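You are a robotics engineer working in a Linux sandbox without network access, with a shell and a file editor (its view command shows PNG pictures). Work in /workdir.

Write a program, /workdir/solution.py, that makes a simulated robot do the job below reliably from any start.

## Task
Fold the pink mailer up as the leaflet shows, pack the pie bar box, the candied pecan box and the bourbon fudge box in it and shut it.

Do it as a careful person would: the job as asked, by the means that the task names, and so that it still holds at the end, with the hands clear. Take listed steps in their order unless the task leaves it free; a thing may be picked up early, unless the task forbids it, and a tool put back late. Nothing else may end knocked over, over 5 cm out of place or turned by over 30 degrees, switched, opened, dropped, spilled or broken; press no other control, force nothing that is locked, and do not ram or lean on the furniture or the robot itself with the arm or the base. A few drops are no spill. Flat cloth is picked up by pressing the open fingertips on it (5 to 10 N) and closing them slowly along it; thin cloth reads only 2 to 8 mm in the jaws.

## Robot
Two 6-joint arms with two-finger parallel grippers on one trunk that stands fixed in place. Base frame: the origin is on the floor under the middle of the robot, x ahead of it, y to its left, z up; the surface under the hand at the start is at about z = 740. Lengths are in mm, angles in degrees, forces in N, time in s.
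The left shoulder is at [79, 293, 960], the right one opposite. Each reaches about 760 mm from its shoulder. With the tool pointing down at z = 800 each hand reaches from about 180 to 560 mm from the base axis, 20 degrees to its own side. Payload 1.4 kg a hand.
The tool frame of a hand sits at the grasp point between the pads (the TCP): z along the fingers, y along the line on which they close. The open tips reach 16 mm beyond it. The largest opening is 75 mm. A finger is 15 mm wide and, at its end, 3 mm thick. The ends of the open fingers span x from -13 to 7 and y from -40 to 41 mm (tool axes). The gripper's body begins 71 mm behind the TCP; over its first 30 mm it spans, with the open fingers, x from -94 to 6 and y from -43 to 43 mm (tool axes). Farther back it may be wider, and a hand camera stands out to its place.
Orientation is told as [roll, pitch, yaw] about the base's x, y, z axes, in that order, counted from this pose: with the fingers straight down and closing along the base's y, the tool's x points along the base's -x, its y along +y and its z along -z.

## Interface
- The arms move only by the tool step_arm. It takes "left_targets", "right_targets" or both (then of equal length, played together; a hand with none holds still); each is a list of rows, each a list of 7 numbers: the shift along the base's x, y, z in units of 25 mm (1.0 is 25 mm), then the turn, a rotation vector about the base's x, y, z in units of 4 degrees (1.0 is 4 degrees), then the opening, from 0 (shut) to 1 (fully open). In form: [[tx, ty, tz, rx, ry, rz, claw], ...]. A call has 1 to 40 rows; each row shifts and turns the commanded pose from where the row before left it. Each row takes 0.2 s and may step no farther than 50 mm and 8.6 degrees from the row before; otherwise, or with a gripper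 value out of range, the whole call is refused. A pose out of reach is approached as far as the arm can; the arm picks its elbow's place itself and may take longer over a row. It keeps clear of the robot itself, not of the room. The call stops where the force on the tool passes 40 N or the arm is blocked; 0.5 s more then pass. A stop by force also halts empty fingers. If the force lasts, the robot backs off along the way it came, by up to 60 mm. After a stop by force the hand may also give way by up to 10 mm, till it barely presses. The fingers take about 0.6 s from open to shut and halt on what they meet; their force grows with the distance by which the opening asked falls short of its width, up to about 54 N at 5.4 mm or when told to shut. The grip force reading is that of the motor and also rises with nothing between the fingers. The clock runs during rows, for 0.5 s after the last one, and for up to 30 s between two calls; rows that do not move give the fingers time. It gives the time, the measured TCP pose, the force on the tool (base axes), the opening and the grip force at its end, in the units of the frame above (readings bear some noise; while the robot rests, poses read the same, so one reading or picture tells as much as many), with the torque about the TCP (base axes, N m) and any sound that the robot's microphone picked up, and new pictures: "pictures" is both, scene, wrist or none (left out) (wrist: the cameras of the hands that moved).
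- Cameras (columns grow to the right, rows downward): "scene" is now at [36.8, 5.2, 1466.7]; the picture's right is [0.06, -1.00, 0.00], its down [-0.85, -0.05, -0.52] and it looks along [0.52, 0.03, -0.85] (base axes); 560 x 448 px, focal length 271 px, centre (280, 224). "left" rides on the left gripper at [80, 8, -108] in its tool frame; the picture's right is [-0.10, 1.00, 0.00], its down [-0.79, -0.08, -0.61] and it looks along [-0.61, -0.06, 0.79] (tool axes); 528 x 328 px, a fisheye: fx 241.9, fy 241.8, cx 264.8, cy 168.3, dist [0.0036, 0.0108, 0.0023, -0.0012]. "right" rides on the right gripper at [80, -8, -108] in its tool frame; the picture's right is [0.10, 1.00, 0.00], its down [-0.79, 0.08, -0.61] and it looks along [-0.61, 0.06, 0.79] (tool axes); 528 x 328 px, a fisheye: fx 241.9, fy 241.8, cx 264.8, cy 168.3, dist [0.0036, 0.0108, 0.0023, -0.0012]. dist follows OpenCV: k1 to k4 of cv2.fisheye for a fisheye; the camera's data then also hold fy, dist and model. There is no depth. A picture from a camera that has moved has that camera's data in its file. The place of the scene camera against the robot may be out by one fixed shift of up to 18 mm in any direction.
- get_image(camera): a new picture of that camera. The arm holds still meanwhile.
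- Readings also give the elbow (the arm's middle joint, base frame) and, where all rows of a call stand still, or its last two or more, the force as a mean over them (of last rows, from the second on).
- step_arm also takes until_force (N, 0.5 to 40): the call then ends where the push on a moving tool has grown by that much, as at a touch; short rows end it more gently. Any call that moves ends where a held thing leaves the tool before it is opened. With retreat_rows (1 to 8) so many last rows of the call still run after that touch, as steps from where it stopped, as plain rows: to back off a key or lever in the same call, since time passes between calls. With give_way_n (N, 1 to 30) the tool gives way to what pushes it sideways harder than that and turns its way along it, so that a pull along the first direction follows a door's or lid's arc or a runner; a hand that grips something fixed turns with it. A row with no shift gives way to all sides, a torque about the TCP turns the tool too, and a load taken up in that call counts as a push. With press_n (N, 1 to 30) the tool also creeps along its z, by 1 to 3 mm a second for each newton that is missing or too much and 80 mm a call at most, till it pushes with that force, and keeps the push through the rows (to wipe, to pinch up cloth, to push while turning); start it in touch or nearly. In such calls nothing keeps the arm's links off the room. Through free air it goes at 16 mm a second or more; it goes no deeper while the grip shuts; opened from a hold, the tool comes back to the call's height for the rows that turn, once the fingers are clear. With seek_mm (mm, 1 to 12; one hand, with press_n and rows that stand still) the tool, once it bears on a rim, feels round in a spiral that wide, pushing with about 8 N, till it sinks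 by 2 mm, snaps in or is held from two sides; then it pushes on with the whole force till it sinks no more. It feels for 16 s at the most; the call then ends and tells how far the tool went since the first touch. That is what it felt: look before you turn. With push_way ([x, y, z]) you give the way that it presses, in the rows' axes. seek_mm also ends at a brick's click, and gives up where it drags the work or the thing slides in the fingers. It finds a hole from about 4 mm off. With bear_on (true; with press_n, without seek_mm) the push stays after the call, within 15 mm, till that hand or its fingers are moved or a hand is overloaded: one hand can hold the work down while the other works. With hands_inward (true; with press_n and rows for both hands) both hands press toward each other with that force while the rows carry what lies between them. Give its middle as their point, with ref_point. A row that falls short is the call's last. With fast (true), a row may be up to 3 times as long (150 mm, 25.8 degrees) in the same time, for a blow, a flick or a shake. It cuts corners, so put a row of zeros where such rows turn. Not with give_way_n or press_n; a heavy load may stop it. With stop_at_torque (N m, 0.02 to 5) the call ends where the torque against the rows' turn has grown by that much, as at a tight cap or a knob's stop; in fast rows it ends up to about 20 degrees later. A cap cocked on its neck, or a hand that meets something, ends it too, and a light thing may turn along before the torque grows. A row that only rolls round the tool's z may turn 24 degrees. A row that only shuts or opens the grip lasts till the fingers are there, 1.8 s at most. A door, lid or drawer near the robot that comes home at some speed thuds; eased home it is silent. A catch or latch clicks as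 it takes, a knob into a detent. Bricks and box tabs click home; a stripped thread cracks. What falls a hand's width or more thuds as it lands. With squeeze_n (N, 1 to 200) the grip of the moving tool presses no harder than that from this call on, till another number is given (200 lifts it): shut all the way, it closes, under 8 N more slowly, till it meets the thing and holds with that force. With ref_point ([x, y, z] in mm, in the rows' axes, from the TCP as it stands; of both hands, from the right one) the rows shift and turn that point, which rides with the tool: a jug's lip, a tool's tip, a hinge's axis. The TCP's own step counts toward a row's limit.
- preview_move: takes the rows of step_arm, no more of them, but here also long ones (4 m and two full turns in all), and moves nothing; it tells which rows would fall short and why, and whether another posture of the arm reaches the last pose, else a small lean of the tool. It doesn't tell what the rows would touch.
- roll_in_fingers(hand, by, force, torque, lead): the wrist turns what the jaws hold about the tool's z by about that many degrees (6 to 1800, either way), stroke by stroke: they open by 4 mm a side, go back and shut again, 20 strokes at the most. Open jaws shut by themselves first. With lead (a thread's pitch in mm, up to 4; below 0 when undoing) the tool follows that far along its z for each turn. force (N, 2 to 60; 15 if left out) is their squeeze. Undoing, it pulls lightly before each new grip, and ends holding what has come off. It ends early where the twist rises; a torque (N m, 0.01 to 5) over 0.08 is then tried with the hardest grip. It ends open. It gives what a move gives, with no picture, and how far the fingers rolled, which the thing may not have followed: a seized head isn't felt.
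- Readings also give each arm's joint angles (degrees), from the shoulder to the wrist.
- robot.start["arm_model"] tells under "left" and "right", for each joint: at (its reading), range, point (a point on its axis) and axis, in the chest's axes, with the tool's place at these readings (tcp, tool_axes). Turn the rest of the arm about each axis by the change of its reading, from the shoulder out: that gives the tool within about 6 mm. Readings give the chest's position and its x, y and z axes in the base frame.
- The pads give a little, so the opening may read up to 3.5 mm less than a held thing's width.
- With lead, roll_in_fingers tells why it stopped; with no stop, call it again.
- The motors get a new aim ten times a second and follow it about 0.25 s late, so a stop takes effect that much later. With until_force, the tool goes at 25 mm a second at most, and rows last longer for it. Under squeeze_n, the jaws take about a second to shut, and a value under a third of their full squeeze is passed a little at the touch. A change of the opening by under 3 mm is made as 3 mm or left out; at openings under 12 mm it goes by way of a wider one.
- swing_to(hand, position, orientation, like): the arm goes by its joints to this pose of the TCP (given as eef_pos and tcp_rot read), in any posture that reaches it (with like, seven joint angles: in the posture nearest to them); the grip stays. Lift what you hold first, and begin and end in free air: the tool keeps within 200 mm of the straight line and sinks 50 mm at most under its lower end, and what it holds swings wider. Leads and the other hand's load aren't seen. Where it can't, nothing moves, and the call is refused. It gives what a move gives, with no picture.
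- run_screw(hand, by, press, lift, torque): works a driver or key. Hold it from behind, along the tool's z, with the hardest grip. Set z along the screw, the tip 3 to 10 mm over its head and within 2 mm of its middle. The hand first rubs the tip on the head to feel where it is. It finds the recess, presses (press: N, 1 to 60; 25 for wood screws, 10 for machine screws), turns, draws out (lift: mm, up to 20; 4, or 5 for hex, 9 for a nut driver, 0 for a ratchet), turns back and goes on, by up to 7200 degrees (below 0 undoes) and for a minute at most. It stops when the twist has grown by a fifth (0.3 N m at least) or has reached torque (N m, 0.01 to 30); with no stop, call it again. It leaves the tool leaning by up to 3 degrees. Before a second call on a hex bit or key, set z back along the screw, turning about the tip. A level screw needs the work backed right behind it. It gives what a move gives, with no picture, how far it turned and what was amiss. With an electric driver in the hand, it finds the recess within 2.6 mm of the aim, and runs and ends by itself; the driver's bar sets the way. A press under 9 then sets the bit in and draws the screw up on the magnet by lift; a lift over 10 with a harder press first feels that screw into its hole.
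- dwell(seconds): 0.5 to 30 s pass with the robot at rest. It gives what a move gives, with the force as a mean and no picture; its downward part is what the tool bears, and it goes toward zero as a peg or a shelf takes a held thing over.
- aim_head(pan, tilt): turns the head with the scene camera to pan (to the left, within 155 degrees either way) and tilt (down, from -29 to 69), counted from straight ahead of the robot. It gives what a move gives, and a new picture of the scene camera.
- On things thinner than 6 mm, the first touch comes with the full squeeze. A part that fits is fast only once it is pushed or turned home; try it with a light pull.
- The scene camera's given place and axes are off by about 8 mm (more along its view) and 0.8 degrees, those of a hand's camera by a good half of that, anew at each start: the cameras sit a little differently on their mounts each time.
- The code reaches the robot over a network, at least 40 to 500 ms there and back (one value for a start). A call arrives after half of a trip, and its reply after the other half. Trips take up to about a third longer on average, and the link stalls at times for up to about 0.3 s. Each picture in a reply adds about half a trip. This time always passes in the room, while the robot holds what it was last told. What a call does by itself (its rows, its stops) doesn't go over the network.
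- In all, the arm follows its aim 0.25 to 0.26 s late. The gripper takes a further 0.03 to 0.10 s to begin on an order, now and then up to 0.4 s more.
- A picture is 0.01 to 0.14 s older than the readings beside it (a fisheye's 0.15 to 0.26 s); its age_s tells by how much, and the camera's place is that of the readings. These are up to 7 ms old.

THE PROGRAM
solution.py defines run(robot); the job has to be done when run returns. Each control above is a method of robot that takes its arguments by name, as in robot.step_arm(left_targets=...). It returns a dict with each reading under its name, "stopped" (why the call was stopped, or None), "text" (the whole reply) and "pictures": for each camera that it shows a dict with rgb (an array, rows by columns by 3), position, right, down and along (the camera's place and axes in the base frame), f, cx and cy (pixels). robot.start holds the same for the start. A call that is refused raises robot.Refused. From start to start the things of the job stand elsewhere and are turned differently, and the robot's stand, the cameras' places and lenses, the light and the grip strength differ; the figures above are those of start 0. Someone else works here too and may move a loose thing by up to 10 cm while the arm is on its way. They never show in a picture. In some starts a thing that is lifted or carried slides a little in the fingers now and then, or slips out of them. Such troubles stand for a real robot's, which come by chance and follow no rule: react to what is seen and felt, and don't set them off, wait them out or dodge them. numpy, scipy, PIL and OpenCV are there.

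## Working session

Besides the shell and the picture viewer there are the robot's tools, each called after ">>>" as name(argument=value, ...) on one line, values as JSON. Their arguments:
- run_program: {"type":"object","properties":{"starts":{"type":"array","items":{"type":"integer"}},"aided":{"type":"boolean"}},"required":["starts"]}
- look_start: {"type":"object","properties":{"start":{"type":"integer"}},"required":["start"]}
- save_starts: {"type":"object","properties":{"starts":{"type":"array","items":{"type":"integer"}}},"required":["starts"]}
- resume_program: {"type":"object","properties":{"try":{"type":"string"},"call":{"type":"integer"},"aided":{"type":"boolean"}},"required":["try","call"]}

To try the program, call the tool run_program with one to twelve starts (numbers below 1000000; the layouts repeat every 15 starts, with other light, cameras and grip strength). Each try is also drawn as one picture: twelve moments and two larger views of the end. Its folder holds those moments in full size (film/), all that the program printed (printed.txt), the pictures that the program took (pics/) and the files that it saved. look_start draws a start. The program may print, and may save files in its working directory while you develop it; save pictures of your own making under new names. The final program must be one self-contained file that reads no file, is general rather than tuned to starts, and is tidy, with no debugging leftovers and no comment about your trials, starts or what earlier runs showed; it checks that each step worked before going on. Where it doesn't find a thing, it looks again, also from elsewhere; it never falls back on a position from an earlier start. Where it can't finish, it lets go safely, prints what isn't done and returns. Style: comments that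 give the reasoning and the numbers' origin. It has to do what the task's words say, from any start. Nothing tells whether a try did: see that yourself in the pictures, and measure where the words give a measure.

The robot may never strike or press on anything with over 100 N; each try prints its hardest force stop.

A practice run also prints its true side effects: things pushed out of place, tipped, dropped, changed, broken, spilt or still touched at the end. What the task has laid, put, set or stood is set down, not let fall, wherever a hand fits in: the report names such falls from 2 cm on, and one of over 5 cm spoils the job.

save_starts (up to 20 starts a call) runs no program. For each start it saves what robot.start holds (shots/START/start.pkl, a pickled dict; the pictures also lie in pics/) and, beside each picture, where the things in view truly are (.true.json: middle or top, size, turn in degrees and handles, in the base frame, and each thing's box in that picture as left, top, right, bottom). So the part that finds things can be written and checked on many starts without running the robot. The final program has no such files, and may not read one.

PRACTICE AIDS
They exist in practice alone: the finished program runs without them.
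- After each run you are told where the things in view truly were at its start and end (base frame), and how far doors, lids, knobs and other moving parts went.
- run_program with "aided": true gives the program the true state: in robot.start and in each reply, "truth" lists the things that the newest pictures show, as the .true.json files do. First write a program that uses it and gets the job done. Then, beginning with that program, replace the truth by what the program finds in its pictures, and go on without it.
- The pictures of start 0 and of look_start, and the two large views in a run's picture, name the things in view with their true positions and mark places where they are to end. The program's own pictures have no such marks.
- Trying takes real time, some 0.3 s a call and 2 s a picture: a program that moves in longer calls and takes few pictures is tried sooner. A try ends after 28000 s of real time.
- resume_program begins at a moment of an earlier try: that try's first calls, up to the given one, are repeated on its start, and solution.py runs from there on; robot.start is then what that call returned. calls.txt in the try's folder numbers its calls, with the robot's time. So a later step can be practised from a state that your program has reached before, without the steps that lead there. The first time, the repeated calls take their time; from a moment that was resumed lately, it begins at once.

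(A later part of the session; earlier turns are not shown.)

```bash
cd /workdir && cat src/p3.py src/p4.py
```

```text
# --------------------------------------------------------------------------------------- motion

STIFFNESS = V(300, 350, 400, 13, 15, 9)     # of the joints' servos, N m / rad, measured by pressing on the table


class Failed(Exception):
    """A step did not go as it should; the hands back out and the state is measured anew."""


class Bot:
    """The robot in calibrated coordinates, with what is known of the mailer and the goods."""

    def __init__(self, robot):
        self.robot, self.reply = robot, robot.start
        self.arm = {s: Arm(robot.start, hand) for s, hand in HAND.items()}
        self.mount = {s: np.zeros(6) for s in (1, -1, 0)}       # each camera's shift and turn; 0 is the head's
        self.box = Box()
        self.station = 0            # the box's yaw for which the tool axes given to way() hold as they are
        self.clicks = 0
        self.aim = {s: self.read_pose(s) for s in HAND}
        self.opening = {s: min(75., self.width(s)) for s in HAND}
        self.target = {s: self.here(s) for s in HAND}
        self.busy = 1               # the hand that moved last
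        self.grip_point = None      # where the holding fingertip was when the box's place was last updated
        self.goods = {}             # poses of the goods on the table
        self.packed = []
        self.latched = {s: 0 for s in HAND}     # clicks heard of each inner wall's two tabs
        self.tries = {}

    def read(self, s, name):
        return np.array(self.reply[f'{HAND[s]}_{name}'], float)

    def read_pose(self, s):
        turn = Rotation.from_euler('xyz', self.read(s, 'tcp_rot'), degrees=True).as_matrix()
        return self.read(s, 'eef_pos'), turn @ DOWNWARD

    def joints(self, s):
        return self.read(s, 'joint angles')[self.arm[s].used]

    def width(self, s):
        return float(self.read(s, 'width'))

    def force(self, s):
        return self.read(s, 'ft_force')

    def pose(self, s):
        return self.arm[s].shifted(*self.read_pose(s), self.joints(s), self.arm[s].offsets)

    def tip(self, s, finger=0):
        p, R = self.pose(s)
        return p + R @ (TIP + V(0, finger * self.width(s) / 2, 0))

    def here(self, s):
        return Way(self.tip(s), self.pose(s)[1], self.opening[s])

    def way(self, p, R, w=0., finger=0, F=(0, 0, 0)):
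        """A waypoint whose place and force are given in the box frame."""
        return Way(self.box.to_base(p), yawed(self.box.pose[2] - self.station) @ R, w, finger, self.box.axes @ V(*F))

    def order(self, s, way):
        """The pose to command for a waypoint: beyond it by as much as the soft joints yield to its force."""
        arm = self.arm[s]
        q, _ = arm.ik(way.tcp(), way.R, self.joints(s))
        _, _, points, axes = arm.fk(q)
        torque = np.cross(axes, (way.p - points) / 1000) @ way.F
        return arm.shifted(way.tcp(), way.R, q, np.degrees(torque / STIFFNESS) - arm.offsets)

    def go(self, ways, step=25, turn=6, hold=0, may_stop=False, **options):
        """Moves the hands through their waypoints ({side: Way or list}) together, a row at most step mm and
        turn degrees, then holds for so many rows. Raises Failed on a stop unless may_stop."""
        ways = {s: w if isinstance(w, list) else [w] for s, w in ways.items()}
        rows, legs = {s: [] for s in ways}, []
        self.busy = list(ways)[-1]
        for k in range(max(map(len, ways.values()))):
            leg = {s: w[min(k, len(w) - 1)] for s, w in ways.items()}
            moves = {}
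            for s, way in leg.items():
                p, R = self.order(s, way)
                moves[s] = (p - self.aim[s][0], to_rv(R @ self.aim[s][1].T), self.opening[s], way.w)
                self.aim[s], self.opening[s] = (p, R), way.w
            n = max(int(max(np.linalg.norm(d) / step, np.linalg.norm(r) / turn)) + 1 for d, r, _, _ in moves.values())
            for s, (d, r, w0, w1) in moves.items():
                rows[s] += [[*d / n / 25, *r / n / 4, (w0 + (w1 - w0) * (i + 1) / n) / 75] for i in range(n)]
            legs += [leg] * n
        for s in rows:
            rows[s] += [[0] * 6 + [self.opening[s] / 75]] * hold
        legs += legs[-1:] * hold
        for first in range(0, len(legs), 40):
            call = {HAND[s] + '_targets': [[*map(float, row[:6]), float(np.clip(row[6], 0, 1))]
                                           for row in rows[s][first:first + 40]] for s in rows}
            call.update({k: v for k, v in options.items() if k != 'pictures' or first + 40 >= len(legs)})
            self.reply = self.robot.step_arm(**call)
            self.clicks += self.reply['text'].count('click')
            stopped = self.reply['stopped'] or ('out of reach' if 'out of reach' in self.reply['text'] else '')
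            done = min(first + 40, len(legs))
            if stopped:
                row = re.search(r'row (\d+)', self.reply['stopped'] or self.reply['text'])
                done = min(done, first + int(row.group(1))) if row else done
            self.target.update(legs[done - 1])
            if stopped:
                break
        if not stopped:
            return True
        # After a stop the robot takes the poses that it has reached as its commands.
        for s in HAND if self.reply['stopped'] else ways:
            self.aim[s] = self.read_pose(s)
        if 'held thing' in stopped and not may_stop:
            # A flap that slips from between the jaws ends a call too; it is no obstacle.
            rest = [leg for k, leg in enumerate(legs[done - 1:]) if k == 0 or leg is not legs[done + k - 2]]
            ways = {s: [leg.get(s, self.target[s]) for leg in rest] for s in HAND}
            return self.go(ways, step, turn, hold, **options)
        if not may_stop:
            raise Failed(stopped)
        return False

    def camera(self, s, picture):
        """Calibrated place and axes of the head's camera (s = 0) or of a hand's."""
        p = V(*picture['position'])
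        R = Rotation.from_matrix(np.array([picture[k] for k in ('right', 'down', 'along')]).T).as_matrix()
        if s:
            (p0, R0), (p1, R1) = self.read_pose(s), self.pose(s)
            p, R = p1 + R1 @ R0.T @ (p - p0), R1 @ R0.T @ R
        return p + R @ self.mount[s][:3], R @ rv(*self.mount[s][3:])

    def views(self):
        """The pictures of the last reply, {0: head, 1: left, -1: right}, with the robot masked out."""
        views = {}
        for s, name in ((0, 'scene'), *HAND.items()):
            picture = self.reply['pictures'].get(name)
            if picture is not None:
                views[s] = View(picture, *self.camera(s, picture))
                solids = [] if s else [PLATE]
                for k, arm in self.arm.items():
                    solids += arm_solids(arm, self.joints(k) + arm.offsets, self.width(k), k == s)
                views[s].hide(solids)
        return views


# -------------------------------------------------------------------------------------- looking


def post(s):
    """Where a hand waits between steps: beside the mailer, its camera looking at it from the side."""
    return Way((385, s * 255, 960), lean(s, 30, 8, 75))


def aside(s):
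    """Where an arm hides nothing of the table from the head's camera."""
    return Way((255, s * 540, 950), lean(s, 8, 8))


def look_from(bot, place, pictures='both'):
    """Brings both hands to place(side); the two still rows let the arms settle before the pictures."""
    bot.go({s: place(s) for s in HAND}, step=40, turn=8, hold=2, pictures=pictures)
    return list(bot.views().values())


def spreads(pose, creases):
    return np.r_[pose, pose, pose / 3, np.full(len(NAMES) - 1, creases)]


def find_blank(bot):
    """Finds the flat blank with the head's camera; gives that view, fitted to it, and the fit's information."""
    for pan, tilt in ((0, 58), (0, 50), (20, 58), (-20, 58), (0, 66)):
        bot.go({s: aside(s) for s in HAND}, step=40, turn=8)
        bot.reply = bot.robot.aim_head(pan=pan, tilt=tilt)
        view = bot.views()[0]
        bot.box = Box(search_pose([view], Box()))
        info, matched = fit_edges([view], bot.box, spreads(10, .01), (10, 1), (6, 4, 3, 2))
        if matched > .6:
            return view, info
    raise Failed('the flat mailer is not to be seen')


# Tip x, y from the hands' midline, height, tilt, fwd, yaw: poses as varied as those of the work to come.
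CALIBRATION_POSES = ((400, 170, 170, 25, 10, 20), (380, 130, 120, 25, 12, 75), (450, 140, 80, 55, 15, 85),
                     (440, 120, 70, 58, 25, 0), (340, 150, 60, 50, 5, -15), (330, 120, 70, 12, 8, 0),
                     (470, 110, 90, 5, 30, 10), (420, 140, 110, 0, 5, 80), (350, 160, 100, 40, 25, 45),
                     (460, 170, 60, 20, 5, -20), (390, 110, 150, 45, 0, 10), (430, 120, 60, 30, 20, 55))


def calibrate(bot):
    """Finds the joints' offsets and the cameras' mounts from pictures of the flat blank.

    The read poses of the hands are off by up to 6 degrees, the folds need them within about 2 mm. Each
    picture tells how its camera must move for the blank's outline to fit; these moves are explained by six
    offsets and a mount per arm, the head camera's mount and the blank's pose (33 unknowns)."""
    find_blank(bot)
    midline = np.clip(bot.box.to_base((50, 0, 0))[1], -60, 60)
    shots = [bot.reply]
    for k, (x, y, z, *angles) in enumerate(CALIBRATION_POSES):
        shift = midline + (0, 50, -50)[k % 3]
        bot.go({s: Way((x, shift + s * y, TABLE + z), lean(s, *angles), 30) for s in HAND},
               step=35, turn=8, hold=2, pictures='wrist', may_stop=True)
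        shots.append(bot.reply)
    view = look_from(bot, aside, 'scene')[0]
    last, box = bot.reply, bot.box.but()
    if np.linalg.norm(search_pose([view], box)[:2] - box.pose[:2]) > 18:
        raise Failed('the mailer was moved during the calibration')
    first = {1: 0, -1: 12, 0: 24}
    prior = np.diag(1 / np.r_[np.tile([2.5] * 6 + [4] * 3 + [.6] * 3, 2), [8] * 3, [.8] * 3, [20, 20, 3]] ** 2)
    x = np.zeros(33)
    for reaches in ((14, 8, 5, 3, 3), (6, 4, 3, 2)):
        data = []
        for bot.reply in shots:
            for s, view in bot.views().items():
                p, R, J = view.p, view.R, np.zeros((6, 33))
                if reaches[0] > 10:
                    lock_on(view, bot.box)
                info, matched = fit_edges([view], bot.box.but(), spreads(.01, .01), (15, 5), reaches)
                if matched < .6:
                    continue
                if s:
                    _, _, points, axes = bot.arm[s].fk(bot.joints(s))
                    J[:, first[s]:first[s] + 6] = np.vstack([np.radians(np.cross(axes, p - points)).T, axes.T])
                m = first[s] + 6 * abs(s)
                J[:3, m:m + 3] = J[3:, m + 3:m + 6] = R
                J[:2, 30:32] = -np.eye(2)
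                J[:, 32] = -np.r_[np.radians(np.cross(UP, p - bot.box.to_base((0, 0, 0)))), UP]
                # The joints' play leaves each picture about 0.6 mm and 0.2 degrees off on its own.
                cover = np.linalg.inv(info[-6:, -6:] + 1e-4 * np.eye(6)) + np.diag([.36] * 3 + [.04] * 3)
                data.append((s, J, np.r_[view.p - p, to_rv(view.R @ R.T)], np.linalg.inv(cover)))
        d = np.zeros(33)
        for k in range(6):
            misses = [(y - J @ d) @ W @ (y - J @ d) for _, J, y, W in data]
            rows = [(J, y, W / (1 + min(k, 1) * miss / 20)) for (_, J, y, W), miss in zip(data, misses)]
            d = np.linalg.solve(prior + sum(J.T @ W @ J for J, _, W in rows),
                                sum(J.T @ W @ y for J, y, W in rows) - prior @ x)
        x += d
        bot.box.state[:3] += d[30:]
        for s, m in first.items():
            bot.mount[s] = bot.mount[s] + d[m + 6 * abs(s):][:6]
            if s:
                bot.arm[s].offsets = bot.arm[s].offsets + d[m:m + 6]
    bot.reply = last
    agreeing = [s for (s, *_), miss in zip(data, misses) if miss < 30]
    if min(agreeing.count(s) for s in HAND) < 7:
        raise Failed('the calibration pictures disagree')


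def survey(bot, *creases):
    """Measures the mailer from both posts and the head; creases names those that may be far from expected."""
    views = look_from(bot, post)
    found = []
    for anywhere in (False, True):
        box, cameras = bot.box.but(), [copy.copy(view) for view in views]
        if anywhere:
            box.state[:3] = search_pose(views, box)
        for _ in range(2):
            box.state[:3] = climb(lambda p: overlap(views, box.but(p)), box.pose, (8, 8, 3), 2)[0]
            scan_creases(views, box, creases)
        _, matched = fit_edges(cameras, box, spreads(6, 6), (.8, .25), (7, 5, 4, 3, 2))
        found.append((matched, box))
        if matched > .7:
            break
    bot.matched, bot.box = max(found, key=lambda f: f[0])


def via(bot, s, *ways, **options):
    return bot.go({s: list(ways)}, **options)


def withdraw(bot):
    """Backs both hands out from wherever they are: along the fingers, which taper, then over the lid."""
    for s in (bot.busy, -bot.busy):
        here = bot.here(s)
        if np.linalg.norm(here.p - post(s).p) < 30:
            continue
        here = here.but(w=min(75, bot.width(s) + 8))
        via(bot, s, here, hold=2, may_stop=True, squeeze_n=200)
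        via(bot, s, here.but(-110 * here.R[:, 2]), step=12, may_stop=True)
        x, y, _ = bot.tip(s)
        if s * y < 120:
            via(bot, s, Way((min(x, 360), y, 990), lean(s, 50, 10)), step=15, may_stop=True)
        via(bot, s, post(s), may_stop=True)


# ---------------------------------------------------------------------------------------- goods

WORK_ZONE = (-365, 330)         # y between which the blank and the fingers sweep the table


def locate_goods(bot, names):
    """Finds these goods on the table with the arms aside, turning the head for any that it misses."""
    for name in names:
        bot.goods.pop(name, None)
    bot.go({s: aside(s) for s in HAND}, step=40, turn=8)
    for pan in (0, 25, -25):
        bot.reply = bot.robot.aim_head(pan=pan, tilt=58)
        views = [bot.views()[0]]
        for name in set(names) - set(bot.goods):
            pose = find_good(views, name, bot.box)
            if pose is not None:
                bot.goods[name] = pose
        if set(names) <= set(bot.goods):
            break
    if pan:
        bot.reply = bot.robot.aim_head(pan=0, tilt=58)


def grip_way(s, pose, fwd, z=TABLE):
    """Jaws round a good that lies at pose, the tool pointing along it by fwd.

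    The pads reach ahead of a leaning tip, so the tip goes 12 mm short of the middle, 10 mm over the ground."""
    Z = yawed(pose[2])
    return Way(V(*pose[:2], z) + Z @ V(-12, 0, 10), Z @ lean(s, 0, fwd), 72)


def plate_gap(arm, way):
    """How far the gripper, its camera and the wrist stay ahead of the robot's own plate."""
    q, _ = arm.ik(way.tcp(), way.R, arm.q0)
    corners = np.vstack(arm_solids(arm, q, way.w, False)[:5])
    return corners[corners[:, 2] < PLATE[:, 2].max() + 25, 0].min() - PLATE[:, 0].max() + 10


def choose_grip(bot, pose, leans):
    """The hand, the good's pose as seen from the end that is gripped, and the lean; None if out of reach."""
    s = 1 if pose[1] > 0 else -1
    options = []
    for flip in (0, 180):
        for rank, fwd in enumerate(leans):
            way = grip_way(s, pose + (0, 0, flip), fwd)
            room = min(min(bot.arm[s].slack(w), plate_gap(bot.arm[s], w)) for w in (way, way.but(60 * UP)))
            if room > 3:
                options.append((min(room, 12) - 3 * rank, flip, fwd))
    if options:
        _, flip, fwd = max(options)
        return s, pose + (0, 0, flip), fwd


def rake(bot, pose):
    """Draws a good that no grip reaches toward the shoulder, with the fingertips behind it."""
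    s = 1 if pose[1] > 0 else -1
    away = V(*pose[:2], 0) - V(*bot.arm[s].points[0, :2], 0)
    heading = np.degrees(np.arctan2(away[1], away[0]))
    u, skew = unit(away), heading - pose[2]
    edge = min(GOOD[0] / 2 / (abs(cos(skew)) + 1e-6), (GOOD[1] / 2 + 12 * abs(cos(skew))) / (abs(sin(skew)) + 1e-6))
    for fwd in (25, 33, 40, 46):        # beyond 46 degrees the hand's camera would touch the table
        behind = Way(V(*pose[:2], TABLE + 9) + u * (edge + 16 + fwd / 4), yawed(heading) @ lean(s, 0, fwd), 20)
        if bot.arm[s].slack(behind.but(30 * UP)) > -1:
            break
    via(bot, s, behind.but(70 * UP - 60 * u), behind.but(30 * UP), may_stop=True)
    drawn = behind.but(-u * np.clip(np.linalg.norm(away) - 430, 60, 140))
    via(bot, s, behind, drawn, drawn.but(10 * u + 5 * UP), drawn.but(80 * UP + 10 * u), step=12, may_stop=True)


def pick(bot, name, leans):
    """Grips and lifts a good. Gives the hand and its lean, or None if no grip with these leans reaches it."""
    for _ in range(3):
        choice = choose_grip(bot, bot.goods[name], leans)
        if choice is None:
            return None
        s, pose, fwd = choice
        way = grip_way(s, pose, fwd)
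        via(bot, s, way.but(60 * UP), step=35, turn=8, hold=2, pictures='wrist')
        # Someone may have moved it meanwhile, and the hand's camera sees it better anyway.
        seen = find_good([bot.views()[s]], name, bot.box)
        if seen is None:
            raise Failed(f'the {name} box is not where it was')
        bot.goods[name] = seen
        if np.linalg.norm(seen[:2] - pose[:2]) < 25:
            break
    way = grip_way(s, V(*seen[:2], pose[2] + wrap(2 * (seen[2] - pose[2])) / 2), fwd)
    via(bot, s, way.but(30 * UP), way, step=12, hold=1)
    via(bot, s, way.but(w=0), hold=4, squeeze_n=16)
    convey(bot, s, way.but(35 * UP, w=0))
    return s, fwd


def convey(bot, s, *ways, **options):
    """Moves a gripped good and checks that it is still between the jaws."""
    if not via(bot, s, *ways, may_stop=True, **options) or not 39 < bot.width(s) < 51:
        raise Failed('the good is not in the hand, or it met something')


def gap_to(pose, others):
    """Least distance on the table from a good's centre line to these outlines, less half the good's width."""
    line = [V(*pose[:2]) + t * V(cos(pose[2]), sin(pose[2])) for t in (-30, 0, 30)]
    return min(-cv2.pointPolygonTest(cv2.convexHull(P[:, :2].astype(np.float32)), tuple(p), True)
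               for P in others for p in line) - GOOD[1] / 2


def in_the_way(pose):
    y = good_corners(pose)[:, 1]
    return y.max() > WORK_ZONE[0] and y.min() < WORK_ZONE[1]


def park(bot, name):
    """Lays a good beside the work zone, lengthwise, where it is easy to grip again."""
    held = pick(bot, name, (27, 15, 36, 4, -6))
    if held is None:
        rake(bot, bot.goods[name])
        return
    s, fwd = held
    others = outlines(bot.box) + [good_corners(pose) for other, pose in bot.goods.items() if other != name]
    spots = [V(x, y, 0) for y in ((420, 500) if s > 0 else (-440, -400)) for x in (420, 370, 480)]
    spot = max(spots, key=lambda pose: min(gap_to(pose, others), 45))
    way = grip_way(s, spot, fwd).but(w=0)
    convey(bot, s, way.but(35 * UP), step=20)
    convey(bot, s, way.but(F=-2 * UP), step=10, hold=1)
    via(bot, s, way.but(w=66), way.but(w=68), way.but(70 * UP, w=68), step=15, squeeze_n=200)


def clear_table(bot):
    """Parks every good that lies where the mailer is to be folded."""
    for _ in range(9):
        locate_goods(bot, GOODS)
        names = [name for name, pose in bot.goods.items() if in_the_way(pose)]
        if not names:
            return
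        try:
            park(bot, max(names, key=lambda name: abs(bot.goods[name][1])))
        except Failed:
            withdraw(bot)


# --------------------------------------------------------------------------- moving the mailer

ACROSS = V(397, 30, -90)        # lid to the right: each long crease lies between the hands
AHEAD = V(430, 0, 0)            # lid away from the robot: each side faces a hand
NEAR = V(382, 0, 0)             # the same, with the wings in reach

DRAG_SPOTS = [(x, s * y) for s in HAND for x, y in
              ((-92, 128), (92, 128), (207, 120), (280, 45), (0, 205), (0, 135), (-95, 55), (190, 45))]


def drag(bot, goal):
    """One stroke of both fingertips pressed on the flat blank, toward the goal pose.

    Finger and table grip the card about equally, so the fingers must be far apart and on small flaps to turn
    it, and about a tenth of the turn is lost. They keep 285 mm ahead, where there is always table."""
    box = bot.box
    pivot, end = box.to_base((50, 0, 0)), Box(goal).to_base((50, 0, 0))
    turns = {np.clip(1.12 * wrap(goal[2] - box.pose[2]), -most, most) for most in (75, 55, 35, 15, 0)}
    best = (-np.inf,)
    for turn, shift in [(turn, part * (end - pivot)) for turn in turns for part in (1, .6, .3)]:
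        paths = np.array([[pivot + t * shift + yawed(t * turn) @ (box.to_base((*spot, CARD)) - pivot)
                           for t in np.linspace(0, 1, 9)] for spot in DRAG_SPOTS])
        usable = {s: paths[(paths[..., 0].min(1) > 285) & (paths[..., 0].max(1) < 580)
                           & (np.linalg.norm(paths[..., :2] - bot.arm[s].points[0, :2], axis=2).max(1) < 550)]
                  for s in HAND}
        for left in usable[1]:
            for right in usable[-1]:
                apart = (left - right)[:, 1].min()
                span = min(np.linalg.norm(left[0] - right[0]), 400)
                score = abs(turn) + np.linalg.norm(shift) / 3 + span / 3 + apart / 20
                if apart > 160 and score > best[0]:
                    best = (score, {1: left, -1: right}, turn / 1.12, shift)
    if len(best) == 1:
        raise Failed('no place to press on the blank')
    _, path, turn, shift = best

    def way(s, k):
        p = path[s][k]
        return Way(p, lean(s, 8 + max(0, 100 - s * p[1]) / 8, np.interp(p[0], [400, 600], [0, 25])))

    bot.go({s: way(s, 0).but(30 * UP) for s in HAND}, step=35, turn=8)
    bot.go({s: way(s, 0).but(F=-6 * UP) for s in HAND}, step=10, hold=1)
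    bot.go({s: [way(s, k).but(F=3 * unit(path[s][k] - path[s][k - 1]) - 6 * UP) for k in range(1, 9)]
            for s in HAND}, step=14, hold=1)
    bot.go({s: [bot.here(s).but(z * UP) for z in (3, 45)] for s in HAND}, step=12)
    yaw = box.pose[2] + turn
    box.state[:3] = (*(pivot + shift - yawed(yaw) @ V(50, 0, 0))[:2], yaw)


def front_grip(box, y, flip, tilt, up=38):
    """Jaws astride the front wall at Y = y, so far up the wall, leaning along it by tilt."""
    R = box.axes @ rv(0, box['front'] - 90, 0) @ rv(tilt, 0, 0) @ yawed(flip) @ DOWNWARD
    return Way(box.to_base(box.on('front', -64 - up, y, 0)), R)


def seize(bot, s, way, squeeze):
    via(bot, s, way.but(-80 * way.R[:, 2], w=40), step=35, turn=8)
    via(bot, s, way.but(w=40), step=20)
    via(bot, s, way, hold=3, squeeze_n=squeeze)
    if not 1 < bot.width(s) < 8:
        raise Failed('the front wall is not between the jaws')


def let_go(bot, s):
    here = bot.here(s).but(w=40)
    via(bot, s, here, here, here.but(-80 * here.R[:, 2]), squeeze_n=200)


def carry(bot, goal):
    """Pinches the front wall and slides the mailer as far toward the goal pose as one wrist can turn."""
    box = bot.box
    change = V(*(goal[:2] - box.pose[:2]), wrap(goal[2] - box.pose[2]))
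    stages = [box.but(box.pose + t * change) for t in np.linspace(0, 1, 7)]
    options = []
    for s in HAND:
        for grip in [(s * 45, flip, tilt) for flip in (90, -90) for tilt in (0, 12, -12)]:
            ways = [front_grip(stage, *grip) for stage in stages]
            room = [bot.arm[s].slack(way) if s * way.p[1] > -45 else -1
                    for way in [front_grip(box, *grip, up=118)] + ways]
            n = (np.minimum.accumulate(room) > 6).sum()
            options.append((n, min(*room[:max(n, 1)], 20) - abs(grip[2]) / 4, s, ways))
    n, _, s, ways = max(options, key=lambda option: option[:2])
    if n < 3:
        raise Failed('the front wall is out of reach')
    seize(bot, s, ways[0], 30)
    via(bot, s, *[way.but(2 * UP) for way in ways[1:n - 1]], step=12, turn=4, hold=1)
    bot.box = stages[n - 2]
    let_go(bot, s)
```

```bash
cd /workdir && cat src/p5.py src/p6.py src/dbg.py; cat mk
```

```text
# -------------------------------------------------------------------------------------- folding
# The creases are far stiffer than the card is heavy, so one hand holds the mailer down while the other folds.
# A crease springs back to about 0.55 * (farthest angle - 8 degrees), so each is bent well past its goal.


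class Arc:
    """The swing of a flap about a hinge point, from direction out (0 degrees) toward direction up (90)."""

    def __init__(self, hinge, out, up=UP):
        self.hinge, self.out, self.up = V(*hinge), V(*out), V(*up)

    def along(self, t):
        return self.out * cos(t) + self.up * sin(t)

    def onward(self, t):
        return self.up * cos(t) - self.out * sin(t)

    def at(self, t, r, behind=0):
        return self.hinge + r * self.along(t) - behind * self.onward(t)


def hold(bot, s, x, y, R, force, pull=0):
    """Presses a shut hand on the card at (x, y). It touches first: loaded in the air, it would swerve."""
    via(bot, s, bot.way((x, y, 25), R))
    via(bot, s, bot.way((x, y, CARD), R, F=-3 * UP), step=10, hold=1)
    x, y, _ = bot.box.from_base(bot.tip(s))
    via(bot, s, bot.way((x, y, CARD), R, F=(pull, 0, -force)), step=8)
    bot.grip_point = bot.tip(s)


def follow(bot, s):
    """The holding hand yields sideways, and the mailer goes with it."""
    bot.box.state[:2] += (bot.tip(s) - bot.grip_point)[:2]
    bot.grip_point = bot.tip(s)


def lifted(bot, s, *heights):
    return [bot.here(s).but(z * UP) for z in heights]


def hold_floor(bot, s, force=13):
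    """Holds the mailer by its floor, leaning so as to clear the front wall, the lid and the other hand."""
    R = lean(s, 20, 32)
    via(bot, s, bot.way((-45, s * 110, 150), R), bot.way((-35, s * 35, 110), R), bot.way((-10, s * 22, 60), R), step=35)
    hold(bot, s, 6, s * 20, R, force)


def leave_floor(bot, s):
    R = lean(s, 20, 32)
    via(bot, s, *lifted(bot, s, 3), bot.way((-10, s * 22, 60), R), bot.way((-38, s * 35, 120), R),
        bot.way((-45, s * 150, 160), R))


def tuck_gap(box):
    """Height of the tuck flap's edge over the table."""
    return box.on('tuck', 308, 0, -CARD / 2)[2]


def prise_lid(bot):
    """No finger gets under the flat blank. So one is pushed against the tuck flap's edge and lifts it by
    friction until the lid's crease keeps a few degrees."""
    R = yawed(-10) @ lean(-1, 9, 10)
    hold_R = lean(1, 25, 8)
    bot.go({1: bot.way((100, -10, 50), hold_R), -1: bot.way((320, 0, 40), R, 44, -1)}, step=35, turn=8)
    hold(bot, 1, 102, -10, hold_R, 17, pull=-3)
    push = 9

    def way(p, F=(0, 0, 0)):
        return bot.way(p, R, 44, -1, F)

    via(bot, -1, way((319, 0, 15)))
    via(bot, -1, way((319, 0, 0), (0, 0, -7)), step=6, hold=1)
    via(bot, -1, way((304, 0, 0), (-5, 0, -8)), way((303, 0, 0), (-push, 0, -11)), step=5, hold=1)
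    x = bot.box.from_base(bot.tip(-1, -1))[0]
    if abs(x - 302) > 12:
        raise Failed('the fingertip did not catch the edge')
    arc = Arc((x - 181, 0, 0), (1, 0, 0))
    for step, angles in ((5, (0, 5, 10)), (8, (17, 24, 31))):
        via(bot, -1, *[way(arc.at(t, 181), -push * arc.along(t) + 1.7 * min(1, t / 8) * arc.onward(t)) for t in angles],
            step=step)
    via(bot, -1, way(arc.at(31, 186) + 5 * UP), way(arc.at(31, 210) + 5 * UP), step=12)
    via(bot, 1, *lifted(bot, 1, 3, 50))
    bot.box['lid'] = 4
    return 'lid',


def crease_tuck(bot):
    """Gets a finger under the tuck flap and creases it: raised, it is the ramp that lets a finger under the lid."""
    arc = Arc((251, 0, 1), (1, 0, 0))
    z = np.clip(tuck_gap(bot.box) - 4, 6, 9)

    def way(t, load=1):
        R = lean(-1, np.interp(t, [30, 112], [52, 40]), 8)
        return bot.way(arc.at(t, 42, 2), R, 44, -1, load * (6 * arc.onward(t) - np.interp(t, [100, 120], [0, 2]) * arc.along(t)))

    R, hold_R = lean(-1, 52, 8), lean(1, 25, 8)
    bot.go({1: bot.way((100, -10, 50), hold_R), -1: bot.way((335, 0, 40), R, 44, -1)}, step=35, turn=8)
    hold(bot, 1, 102, -10, hold_R, 10)
    via(bot, -1, bot.way((325, 0, z), R, 44, -1), bot.way((295, 0, z), R, 44, -1), step=12)
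    via(bot, 1, *lifted(bot, 1, 3, 25))
    hold(bot, 1, 200, 0, lean(1, 48, 10), 16)
    via(bot, -1, *[way(t) for t in np.linspace(15, 112, 7)], step=12, hold=1)
    via(bot, -1, way(95, 0), way(75, 0), bot.way((300, 0, 45), R, 44, -1), bot.way((330, 0, 90), R, 44, -1), step=15)
    via(bot, 1, *lifted(bot, 1, 3, 50))
    bot.box['tuck'] = 57
    return 'tuck', 'lid'


def under_lid(t):
    """Tool axes for the right finger under the lid while that stands at t degrees."""
    return (yawed(np.interp(t, [90, 130], [-18, 0]))
            @ lean(-1, np.interp(t, [5, 30, 80, 150], [52, 72, 62, 22]), np.interp(t, [90, 150], [0, 12])))


def crease_front(bot):
    """Holds the front wall down and lifts all the rest by the lid, so that the wall rests raised afterwards."""
    arc, hold_R = Arc((-64, -15, 1), (1, 0, 0)), lean(1, 25, 8)
    bot.go({1: bot.way((-86, -10, 40), hold_R), -1: bot.way((320, -15, 60), under_lid(0))}, step=35, turn=8)
    hold(bot, 1, -86, -10, hold_R, 15)
    via(bot, -1, *[bot.way((x, -15, z), under_lid(0)) for x, z in ((290, 20), (275, 8), (245, 8))])
    via(bot, -1, *[bot.way(arc.at(t, r), under_lid(t), F=arc.onward(t)) for t, r in
                   ((2, 303), (5, 294), (10, 290), (20, 288), (30, 280), (40, 265), (50, 250), (58, 240))], step=12, hold=1)
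    via(bot, -1, *[bot.way(arc.at(t, r), under_lid(t)) for t, r in ((45, 262), (30, 285), (15, 300), (8, 320))],
        bot.way((310, -15, 50), under_lid(0)), bot.way((330, -15, 100), under_lid(0)), step=30)
    via(bot, 1, *lifted(bot, 1, 3, 50))
    bot.box = bot.box.but(front=16, lid=8)
    return 'front', 'back', 'lid'


def raise_walls(bot):
    """Folds the front wall over onto the floor and, while the left finger stays on it as the holder, the back
    wall likewise. Bent to 160 degrees they spring back to about upright."""
    front, back = Arc((-64, 25, 1), (-1, 0, 0)), Arc((64, 0, 1), (1, 0, 0))

    def left(t, load=1.):
        R = lean(1, np.interp(t, [30, 118, 150], [52, 38, 42]), 10)
        F = 5 * front.onward(t) - np.interp(t, [100, 120, 150], [0, 2, 1]) * front.along(t)
        return bot.way(front.at(t, 47, np.interp(t, [110, 140], [2, 4])), R, np.interp(t, [112, 140], [44, 0]), 1, load * F)

    def right(t, load=1.):
        r = np.interp(t, [58, 82, 112], [165, 88, 50])      # the finger slides from the lid down to the wall
        F = 300 / r * back.onward(t) - np.interp(t, [105, 125, 150], [0, 1.5, 1]) * back.along(t)
        return bot.way(back.at(t, r, 4), under_lid(t), F=load * F)

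    R, hold_R = lean(1, 52, 10), lean(-1, 42, 12)
    bot.go({1: bot.way((-150, 25, 50), R, 44, 1), -1: [bot.way((170, -15, 140), hold_R), bot.way((60, -15, 70), hold_R)]}, step=35)
    hold(bot, -1, 10, -5, hold_R, 16)
    via(bot, 1, bot.way((-142, 25, 8), R, 44, 1), bot.way((-116, 25, 8), R, 44, 1), step=12)
    via(bot, 1, *[left(t) for t in (20, 35, 50, 66, 81, 97, 112, 126, 140, 152)], step=10, hold=1)
    via(bot, 1, left(162, 3.6), step=6, hold=2)
    via(bot, 1, left(155, 2.6), step=6)
    follow(bot, -1)
    via(bot, -1, *lifted(bot, -1, 3), bot.way((60, 0, 70), hold_R),
        *[bot.way((x, 0, z), under_lid(0)) for x, z in ((290, 110), (320, 60), (290, 20), (275, 8), (245, 8))])
    via(bot, -1, *[right(t) for t in (4, 12, 24, 36, 47, 58, 64, 70, 76, 82)], step=14, hold=1)
    via(bot, -1, *[right(t) for t in (92, 102, 112, 120, 132, 142, 152)], step=12, hold=1)
    R = lean(1, 42, 10)
    via(bot, 1, *[left(t, 0).but(w=0) for t in (145, 125, 105, 85)], bot.way((-120, 5, 60), R), bot.way((-220, 5, 100), R), step=15)
    via(bot, -1, right(163, 3), step=6, hold=25)
    via(bot, -1, *[right(t, 0) for t in (145, 125, 110, 95, 79)], right(79, 0).but(bot.box.axes @ V(70, 0, 10)), step=15)
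    bot.box = bot.box.but(front=90, back=83, lid=0, tuck=44)
    for side in HAND.values():
        bot.box[side + ' front ear'], bot.box[side + ' back ear'] = -28, -13       # the floor bent them back
    return 'front', 'back', 'lid', 'tuck'


def fold_ear(bot, s, end):
    """Sweeps the ear on side s of the front (end = -1) or back wall (1) to 162 degrees.

    The finger pushes low: higher up it would twist the ear into the side flap."""
    wall = 'front' if end < 0 else 'back'
    name = f'{HAND[s]} {wall} ear'
    w, start = min(90, bot.box[wall] + 6), min(bot.box[name], 0)
    arc = Arc((end * (64 + 17 * cos(w)), s * 100, 3 + 17 * sin(w)), (0, s, 0), (-end * sin(w), 0, cos(w)))

    def R(t):
        return yawed(s * (15 if end < 0 else np.interp(t, [70, 150], [22, 40]))) @ lean(s, 54)

    def way(t, load=2):
        p = arc.at(t, 44, np.interp(t, [0, 60, 120], [9, 5, 7])) + 3 * UP * (t < 30)
        return bot.way(p, R(t), F=load * arc.onward(t))

    hold_floor(bot, -s, 14)
    entry = [(-110, 190, 140), (-110, 175, 40)] if end < 0 else [(20, 215, 120), (30, 190, 30), (92, 178, 22)]
    via(bot, s, *[bot.way((x, s * y, z), R(0)) for x, y, z in entry], bot.way(arc.at(start, 44) + (end * 32, 0, 0), R(0)))
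    via(bot, s, *[way(t) for t in (start, 20, 40, 60, 80, 100, 120, 140, 162)], step=12, hold=3)
    via(bot, s, *[way(t, 0) for t in (140, 120, 100, 80)], bot.way((end * 20, s * 150, 30), R(80)),
        bot.way((0, s * 200, 110), R(0)), step=18)
    leave_floor(bot, -s)
    bot.box[name] = 82
    return name, wall


def push_upright(bot, end):
    """Pushes the front or back wall, which the ears have pulled outward, up again."""
    wall, R = 'front' if end < 0 else 'back', yawed(-15 if end < 0 else -22) @ lean(-1, 54)

    def way(x, y, z=28, push=0):
        return bot.way((end * x, -y, z), R, F=(-end * push, 0, 0))

    hold_floor(bot, 1, 14)
    via(bot, -1, way(30, 215, 110), way(40, 185, 30), way(94, 160), way(94, 86))
    via(bot, -1, way(66, 86, push=2), step=12, hold=3)
    via(bot, -1, way(90, 90), way(90, 165), way(30, 200, 50), way(20, 220, 120), step=20)
    leave_floor(bot, 1)
    bot.box[wall] = 84
    return wall,


def crease_side(bot, s):
    """Rolls the mailer by its front wall onto side s, so that the table bends the side flap up at its root."""
    box = bot.box
    grip, hinge = front_grip(box, s * 55, -s * 90, 0), box.to_base((0, s * 103, 0))

    def way(a):
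        Q = box.axes @ rv(-s * a, 0, 0) @ box.axes.T
        return Way(hinge + Q @ (grip.p - hinge) + min(a, 30) / 2 * UP, Q @ grip.R)

    seize(bot, s, grip, 200)
    via(bot, s, *[way(a) for a in (15, 30, 45, 60)], step=15, turn=5, hold=2)
    via(bot, s, *[way(a) for a in (45, 30, 15, 0)], step=15, turn=5, hold=1)
    let_go(bot, s)
    box[HAND[s] + ' outer'] = 20
    return HAND[s] + ' outer',


def roll_side(bot, s):
    """Stands the side wall up and rolls its inner wall over the ears until both tabs click into the floor.

    The lower finger keeps the outer wall upright while the upper one folds the inner wall over; then both
    pinch the double wall lightly and slide down it."""
    arc, side = Arc((-6, s * 103, 1), (0, s, 0)), HAND[s]

    def R(tilt):
        return square(s, tilt, 32)

    def outside(tilt, w, z, push, lift=0):
        return bot.way((-6, s * 105, z), R(tilt), w, s, (0, -s * push, lift))

    def astride(w, z, down=0):
        return bot.way((-6, s * 99, z), R(0), w, F=-down * UP)

    hold_floor(bot, -s)
    clicks = bot.clicks
    via(bot, s, bot.way((-15, s * 275, 120), R(30)), bot.way((-6, s * 262, 15), R(55)), bot.way((-6, s * 215, 15), R(55)))
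    via(bot, s, *[bot.way(arc.at(t, 100, 2), R(55), w, -s, 1.5 * arc.onward(t))
                  for t, w in ((12, 0), (30, 0), (50, 20), (70, 62), (88, 64))], step=12, hold=1)
    via(bot, s, outside(55, 64, 46, 6), step=8, hold=1)
    via(bot, s, outside(48, 62, 40, 7), outside(42, 57, 34, 7), outside(31, 50, 30, 6), step=6, turn=3, hold=1)
    # The tabs scrape over the floor for the last 20 degrees: the inner finger pushes low and pulls up a little.
    via(bot, s, outside(24, 50, 26, 5), outside(16, 45, 19, 5), outside(8, 38, 15, 5), outside(2, 31, 13, 5),
        step=6, turn=3, hold=1)
    via(bot, s, outside(0, 22, 13, 3, 4), outside(0, 14, 15, 3, 4), step=6, turn=3, hold=2)
    for _ in range(2):
        via(bot, s, astride(30, 20), astride(30, 36), step=8)
        via(bot, s, astride(0, 36), step=4, hold=3, squeeze_n=10)
        via(bot, s, astride(0, 30, 8), step=4, hold=2)
        via(bot, s, astride(0, 22, 12), step=4, hold=2)
        if bot.latched[s] + bot.clicks - clicks >= 2:
            break
    bot.latched[s] += bot.clicks - clicks
    here = bot.here(s).but(w=36)
    via(bot, s, here, here, bot.way((-35, s * 99, 100), R(0), 36), bot.way((-40, s * 190, 150), R(15)), step=15, squeeze_n=200)
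    leave_floor(bot, -s)
    bot.box = bot.box.but(**{f'{side} {name}': 90 for name in ('outer', 'top', 'inner', 'front ear', 'back ear')})
    return side + ' outer', side + ' top'


def open_lid(bot):
    """Bends the lid back so that it rests about 25 degrees beyond upright and leaves room for the hands."""
    R = lean(1, 20, 42)
    hold_floor(bot, -1)
    via(bot, 1, bot.way((-20, 130, 130), R), bot.way((10, 65, 105), R))
    via(bot, 1, *[bot.way((x, 60, z), R) for x, z in ((50, 105), (100, 125), (145, 112))], step=15, hold=5)
    via(bot, 1, bot.way((90, 60, 130), R), bot.way((0, 130, 150), R))
    leave_floor(bot, -1)
    bot.box['lid'] = -26
    return 'lid', 'tuck'


def fold_wing(bot, s):
    """Folds a lid wing flat onto the lid between the jaws; it springs back to a little over 90 degrees."""
    name, box = HAND[s] + ' wing', bot.box.but(lid=bot.box['lid'] + 10)      # the lid yields by 10 degrees

    def way(y, ahead, w, push=(0, 0), yaw=0):
        R = yawed(s * yaw) @ rv(0, 12, 0) @ lean(s, 66, 0, 90)
        return bot.way(box.on('lid', 189, s * y, ahead), R, w, 1 if R[0, 1] < 0 else -1, (-push[0], -s * push[1], 0))

    clear = bot.way((20, s * 200, 150), lean(s, 45, 15, 45))
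    hold_floor(bot, -s)
    via(bot, s, clear, way(185, -25, 0, yaw=20), way(165, -38, 0, yaw=20), way(132, -38, 0, yaw=20))
    via(bot, s, way(132, -8, 0, (2, 0), 15), way(130, 7, 10, (3, 1), 10), way(122, 22, 30, (2, 1.5), 5),
        way(112, 31, 50, (1, 2)), way(100, 33, 64, (0, 2)), way(82, 33, 64, (0, 2)), step=12, hold=1)
    via(bot, s, way(80, 35, 38, (0, 2)), way(70, 27, 30, (0, 2)), way(66, 15, 18, (0, 1)), way(65, 2, 0), step=12, hold=2)
    via(bot, s, way(66, 20, 30), way(80, 33, 60), way(105, 33, 64), way(160, 33, 64), clear, step=14)
    leave_floor(bot, -s)
    bot.box[name] = 93
    return name, 'lid'


# ------------------------------------------------------------------------------------- the job


def next_step(bot):
    """The first thing that the measured state still lacks: (function, its arguments, pose that it needs)."""
    box = bot.box
    if box['front'] < 45 or box['back'] < 45:
        if box['tuck'] < 30:
            return (prise_lid if tuck_gap(box) < 8 else crease_tuck), (), ACROSS
        return (crease_front if box['front'] < 9 else raise_walls), (), ACROSS
    for s, side in HAND.items():
        for end, wall in ((-1, 'front'), (1, 'back')):
            if box[f'{side} {wall} ear'] < 55:
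                return fold_ear, (s, end), AHEAD
    for s in (-1, 1):
        if bot.latched[s] < 2:
            for end, wall in ((-1, 'front'), (1, 'back')):
                if box[wall] < 78 and not any(bot.latched.values()):
                    return push_upright, (end,), AHEAD
            return (crease_side if box[HAND[s] + ' outer'] < 10 else roll_side), (s,), AHEAD
    if box['lid'] > -15:
        return open_lid, (), AHEAD
    for s, side in HAND.items():
        if box[side + ' wing'] < 80:
            return fold_wing, (s,), NEAR + (0, 0, s * 4)
    return None


def work(bot):
    while (step := next_step(bot)) is not None:
        action, arguments, pose = step
        box = bot.box
        tolerance = (20, 6) if box['front'] < 45 else (12, 5)
        if np.linalg.norm(box.pose[:2] - pose[:2]) > tolerance[0] or abs(wrap(box.pose[2] - pose[2])) > tolerance[1]:
            key, most = ('move for', action.__name__, *arguments), 8
            action, arguments = (drag if box['front'] < 45 else carry), (pose,)
        else:
            key, most = (action.__name__, *arguments), 4
        bot.tries[key] = bot.tries.get(key, 0) + 1
        if bot.tries[key] > most:
            raise Failed(f'{key} did not work')
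        bot.station = pose[2]
        try:
            changed = action(bot, *arguments) or ()
        except Failed:
            withdraw(bot)
            changed = NAMES[1:]
        survey(bot, *changed)


def run(robot):
    bot = Bot(robot)
    try:
        calibrate(bot)
        clear_table(bot)
        survey(bot)
        work(bot)
    except Failed as reason:
        withdraw(bot)
        print('Not finished:', reason)

# ================================================================ development harness (not in the final file)
import pickle, sys, time, traceback, base64
LOG = []; OUT = []; G = dict(n=0, truth={}, gauge=np.zeros(3), t0=time.time())
TN = {'lid': 'lid', 'tuck flap': 'tuck', 'front wall': 'front', 'back wall': 'back'}
for _sd in ('left', 'right'):
    for _a, _b in (('inner wall', 'inner'), ('wall top', 'top'), ('outer wall', 'outer'), ('lid wing', 'wing'), ('back ear', 'back ear'), ('front ear', 'front ear')): TN[_sd + ' ' + _a] = _sd + ' ' + _b
def short(n): w = n.split(); return n[:2] if len(w) == 1 else w[0][0].upper() + (w[1][:2] if len(w) == 2 else w[1][0] + 'e')
def say(*a, loud=False):
    OUT.append(' '.join(map(str, a)))
    if loud: print(OUT[-1])
def true_box(T=None):
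    b = Box(); b.tilt = 0
    for t in (T or G['truth']).values():
        if t['name'] == 'pink mailer': b.state[:3] = V(*t['centre'][:2], wrap(t['yaw'] + 90)); b.tilt = t['tilt']
        if 'now' in t and t['name'][12:] in TN: b[TN[t['name'][12:]]] = t['now']
    return b
def fmt(v): return ','.join(f'{x:.0f}' for x in v)
def state_line(b, names=None): return f"M[{fmt(b.pose)}]" + (f"t{b.tilt}" if getattr(b, 'tilt', 0) else '') + ' ' + ' '.join(f'{short(n)}{b[n]:.0f}' for n in NAMES[1:] if abs(b[n]) > 2 and (names is None or n in names))
def caller():
    f = sys._getframe(1); o = []
    while f:
        if f.f_code.co_name not in ('go', 'via', 'call', 'caller', 'convey', 'look_from', 'work', 'run', '<lambda>', 'wrapped') and f.f_code.co_name in globals(): o.append(f'{f.f_code.co_name}:{f.f_lineno}')
        f = f.f_back
    return o[0] if o else ''
class Spy:
    def __init__(s, robot): s.r = robot; s.start = robot.start; s.Refused = robot.Refused; s.bot = None
    def __getattr__(s, name):
        def call(**kw):
            who = caller(); extra = name == 'step_arm' and 'pictures' not in kw and FILM and who.split(':')[0] in FILM and all(r[-1][:6] == [0] * 6 for k, r in kw.items() if k.endswith('targets'))
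            if extra: kw['pictures'] = FILM_CAMS
            if type(s.r).__name__ == 'Fake': s.r.tag = who
            r = getattr(s.r, name)(**kw); G['n'] += 1
            if type(s.r).__name__ == 'Fake': return r
            seen = [t['name'][12:] for t in r.get('truth', [])] if r.get('pictures') else []
            if seen: G['truth'].update({t['name']: t for t in r['truth']})
            d = dict(r); d.update(n=G['n'], tag=who, T=dict(G['truth'])); d['pictures'] = {k: {**p, 'rgb': cv2.imencode('.jpg' if extra else '.png', np.ascontiguousarray(p['rgb'][..., ::-1]))[1].ravel()} for k, p in (r.get('pictures') or {}).items()}; LOG.append(d)
            b = s.bot; old = b.reply; b.reply = r; o = f"{G['n']} {who}"; tb = true_box(); ref = tb.but(tb.pose + G['gauge']) if seen else b.box
            for k in HAND:
                if HAND[k] + '_targets' in kw or r['stopped']: o += f" {HAND[k][0]}[{fmt(ref.from_base(b.tip(k)))}]F[{fmt(b.force(k) @ ref.axes)}]w{b.width(k):.0f}"
            b.reply = old
            if seen: o += ' ' + state_line(tb, [TN.get(n) for n in seen])
            note = [l[:120] for l in r['text'].split('\n') if ' hand' in l or 'sound' in l or 'heard' in l or 'click' in l]
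            say(o, *note)
            if r['stopped'] and 'held' not in r['stopped'] or 'out of reach' in r['text']: say('  !', G['n'], who, note[0][:100] if note else '', loud=True)
            return r
        return call
def snapshot(bot): return pickle.dumps({**{k: v for k, v in bot.__dict__.items() if k not in ('robot', 'reply', 'arm', 'target', 'box')}, 'offsets': {s: bot.arm[s].offsets for s in HAND}, 'state': bot.box.state, 'gauge': G['gauge'], 'n': G['n']})
def restore(bot, blob):
    d = pickle.loads(blob); bot.box = Box(); bot.box.state = d.pop('state'); G['gauge'] = d.pop('gauge'); G['n'] = d.pop('n')
    for s, o in d.pop('offsets').items(): bot.arm[s].offsets = o
    bot.__dict__.update(d); bot.target = {s: post(s) for s in HAND}
_survey = survey
def survey(bot, *creases):
    before = bot.box.state.copy(); t = time.time(); _survey(bot, *creases); LOG[-1].update(before=before, creases=creases)
    tb = true_box()
    if G['truth']:
        if not G['gauge'].any(): G['gauge'] = V(*(bot.box.pose - tb.pose)[:2], wrap(bot.box.pose[2] - tb.pose[2]))
        e = bot.box.state - tb.state; e[:3] -= G['gauge']; e[2] = wrap(e[2])
        seen = [TN.get(t['name'][12:]) for t in LOG[-1].get('truth', [])]
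        bad = {n: e[2 + k] for k, n in enumerate(NAMES) if k and n in seen and abs(e[2 + k]) > 6}
        say(f"== {G['n']} {G.get('step', '')} {state_line(tb)} | m{bot.matched:.2f} e[{fmt(e[:3])}]", *[f'{short(n)}{v:+.0f}' for n, v in bad.items()])
        if CHEAT:
            if abs(e[:3]).max() > 6: bot.box.state[:3] -= e[:3]
            for n, v in bad.items():
                if abs(v) > 10: bot.box[n] = tb[n]
    else: say(f"== {G['n']} {G.get('step', '')} {state_line(bot.box)} | m{bot.matched:.2f}")
    LOG[-1]['snap'] = snapshot(bot); G['step'] = ''
    if STOP and STOP(bot): raise SystemExit
def _wrap(f):
    def wrapped(bot, *a):
        G['step'] = f.__name__ + (str([x for x in a if not isinstance(x, np.ndarray)]) if a else ''); G.setdefault('path', []).append(G['step'].replace('[]', '').replace(' ', ''))
        try: return f(bot, *a)
        except Failed as e: G['step'] += ' FAILED'; say('  FAILED', G['n'], G['step'], str(e)[:70], loud=True); raise
    wrapped.__name__ = f.__name__; return wrapped
for _n in 'calibrate park drag carry prise_lid crease_tuck crease_front raise_walls fold_ear push_upright crease_side roll_side open_lid fold_wing pack spread shut press_lid reopen'.split():
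    if _n in globals(): globals()[_n] = _wrap(globals()[_n])
_locate = locate_goods
def locate_goods(bot, names):
    _locate(bot, names); o = f"-- {G['n']} goods"
    for n in names:
        t = G['truth'].get(n + ' box'); p = bot.goods.get(n)
        o += f" {n[:3]} " + ('NONE' if p is None else f'[{fmt(p)}]') + (f"e[{fmt([*(p[:2] - t['centre'][:2]), wrap(2 * (p[2] - t['yaw'] - 90)) / 2])}]" if t and p is not None else '')
    say(o); LOG[-1]['snap0'] = snapshot(bot)
_run, _Bot = run, Bot
def Bot(robot): robot.bot = _Bot(robot); return robot.bot
def run(robot):
    spy = Spy(robot)
    try:
        if RESUME:
            bot = Bot(spy); restore(bot, base64.b64decode(RESUME))
            try: work(bot)
            except Failed as e: print('Not finished:', e)
        else: _run(spy)
    except SystemExit: pass
    except Exception: print(traceback.format_exc()[-900:])
    finally:
        if type(robot).__name__ != 'Fake':
            pickle.dump(LOG, open('log.pkl', 'wb')); open('trace.txt', 'w').write('\n'.join(OUT) + '\n')
CHEAT = True; FILM = (); FILM_CAMS = 'scene'; RESUME = None; STOP = None
#!/bin/bash
# mk [CONFIG LINE] ; builds solution.py with the harness.  mk final -> without
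cd /workdir
if [ "$1" = final ]; then cat src/p[1-6].py > solution.py; exit; fi
cat src/p[1-6].py src/dbg.py > solution.py; echo "$1" >> solution.py
if [ -n "$2" ]; then python3 - $2 $3 >> solution.py <<'P'
import sys,pickle,base64,glob
L=pickle.load(open(glob.glob('runs/'+sys.argv[1].replace('/','_start'))[0]+'/log.pkl','rb'))
print('RESUME =',base64.b64encode([r for r in L if r['n']==int(sys.argv[2])][0]['snap']))
P
fi
python3 -m py_compile solution.py
```

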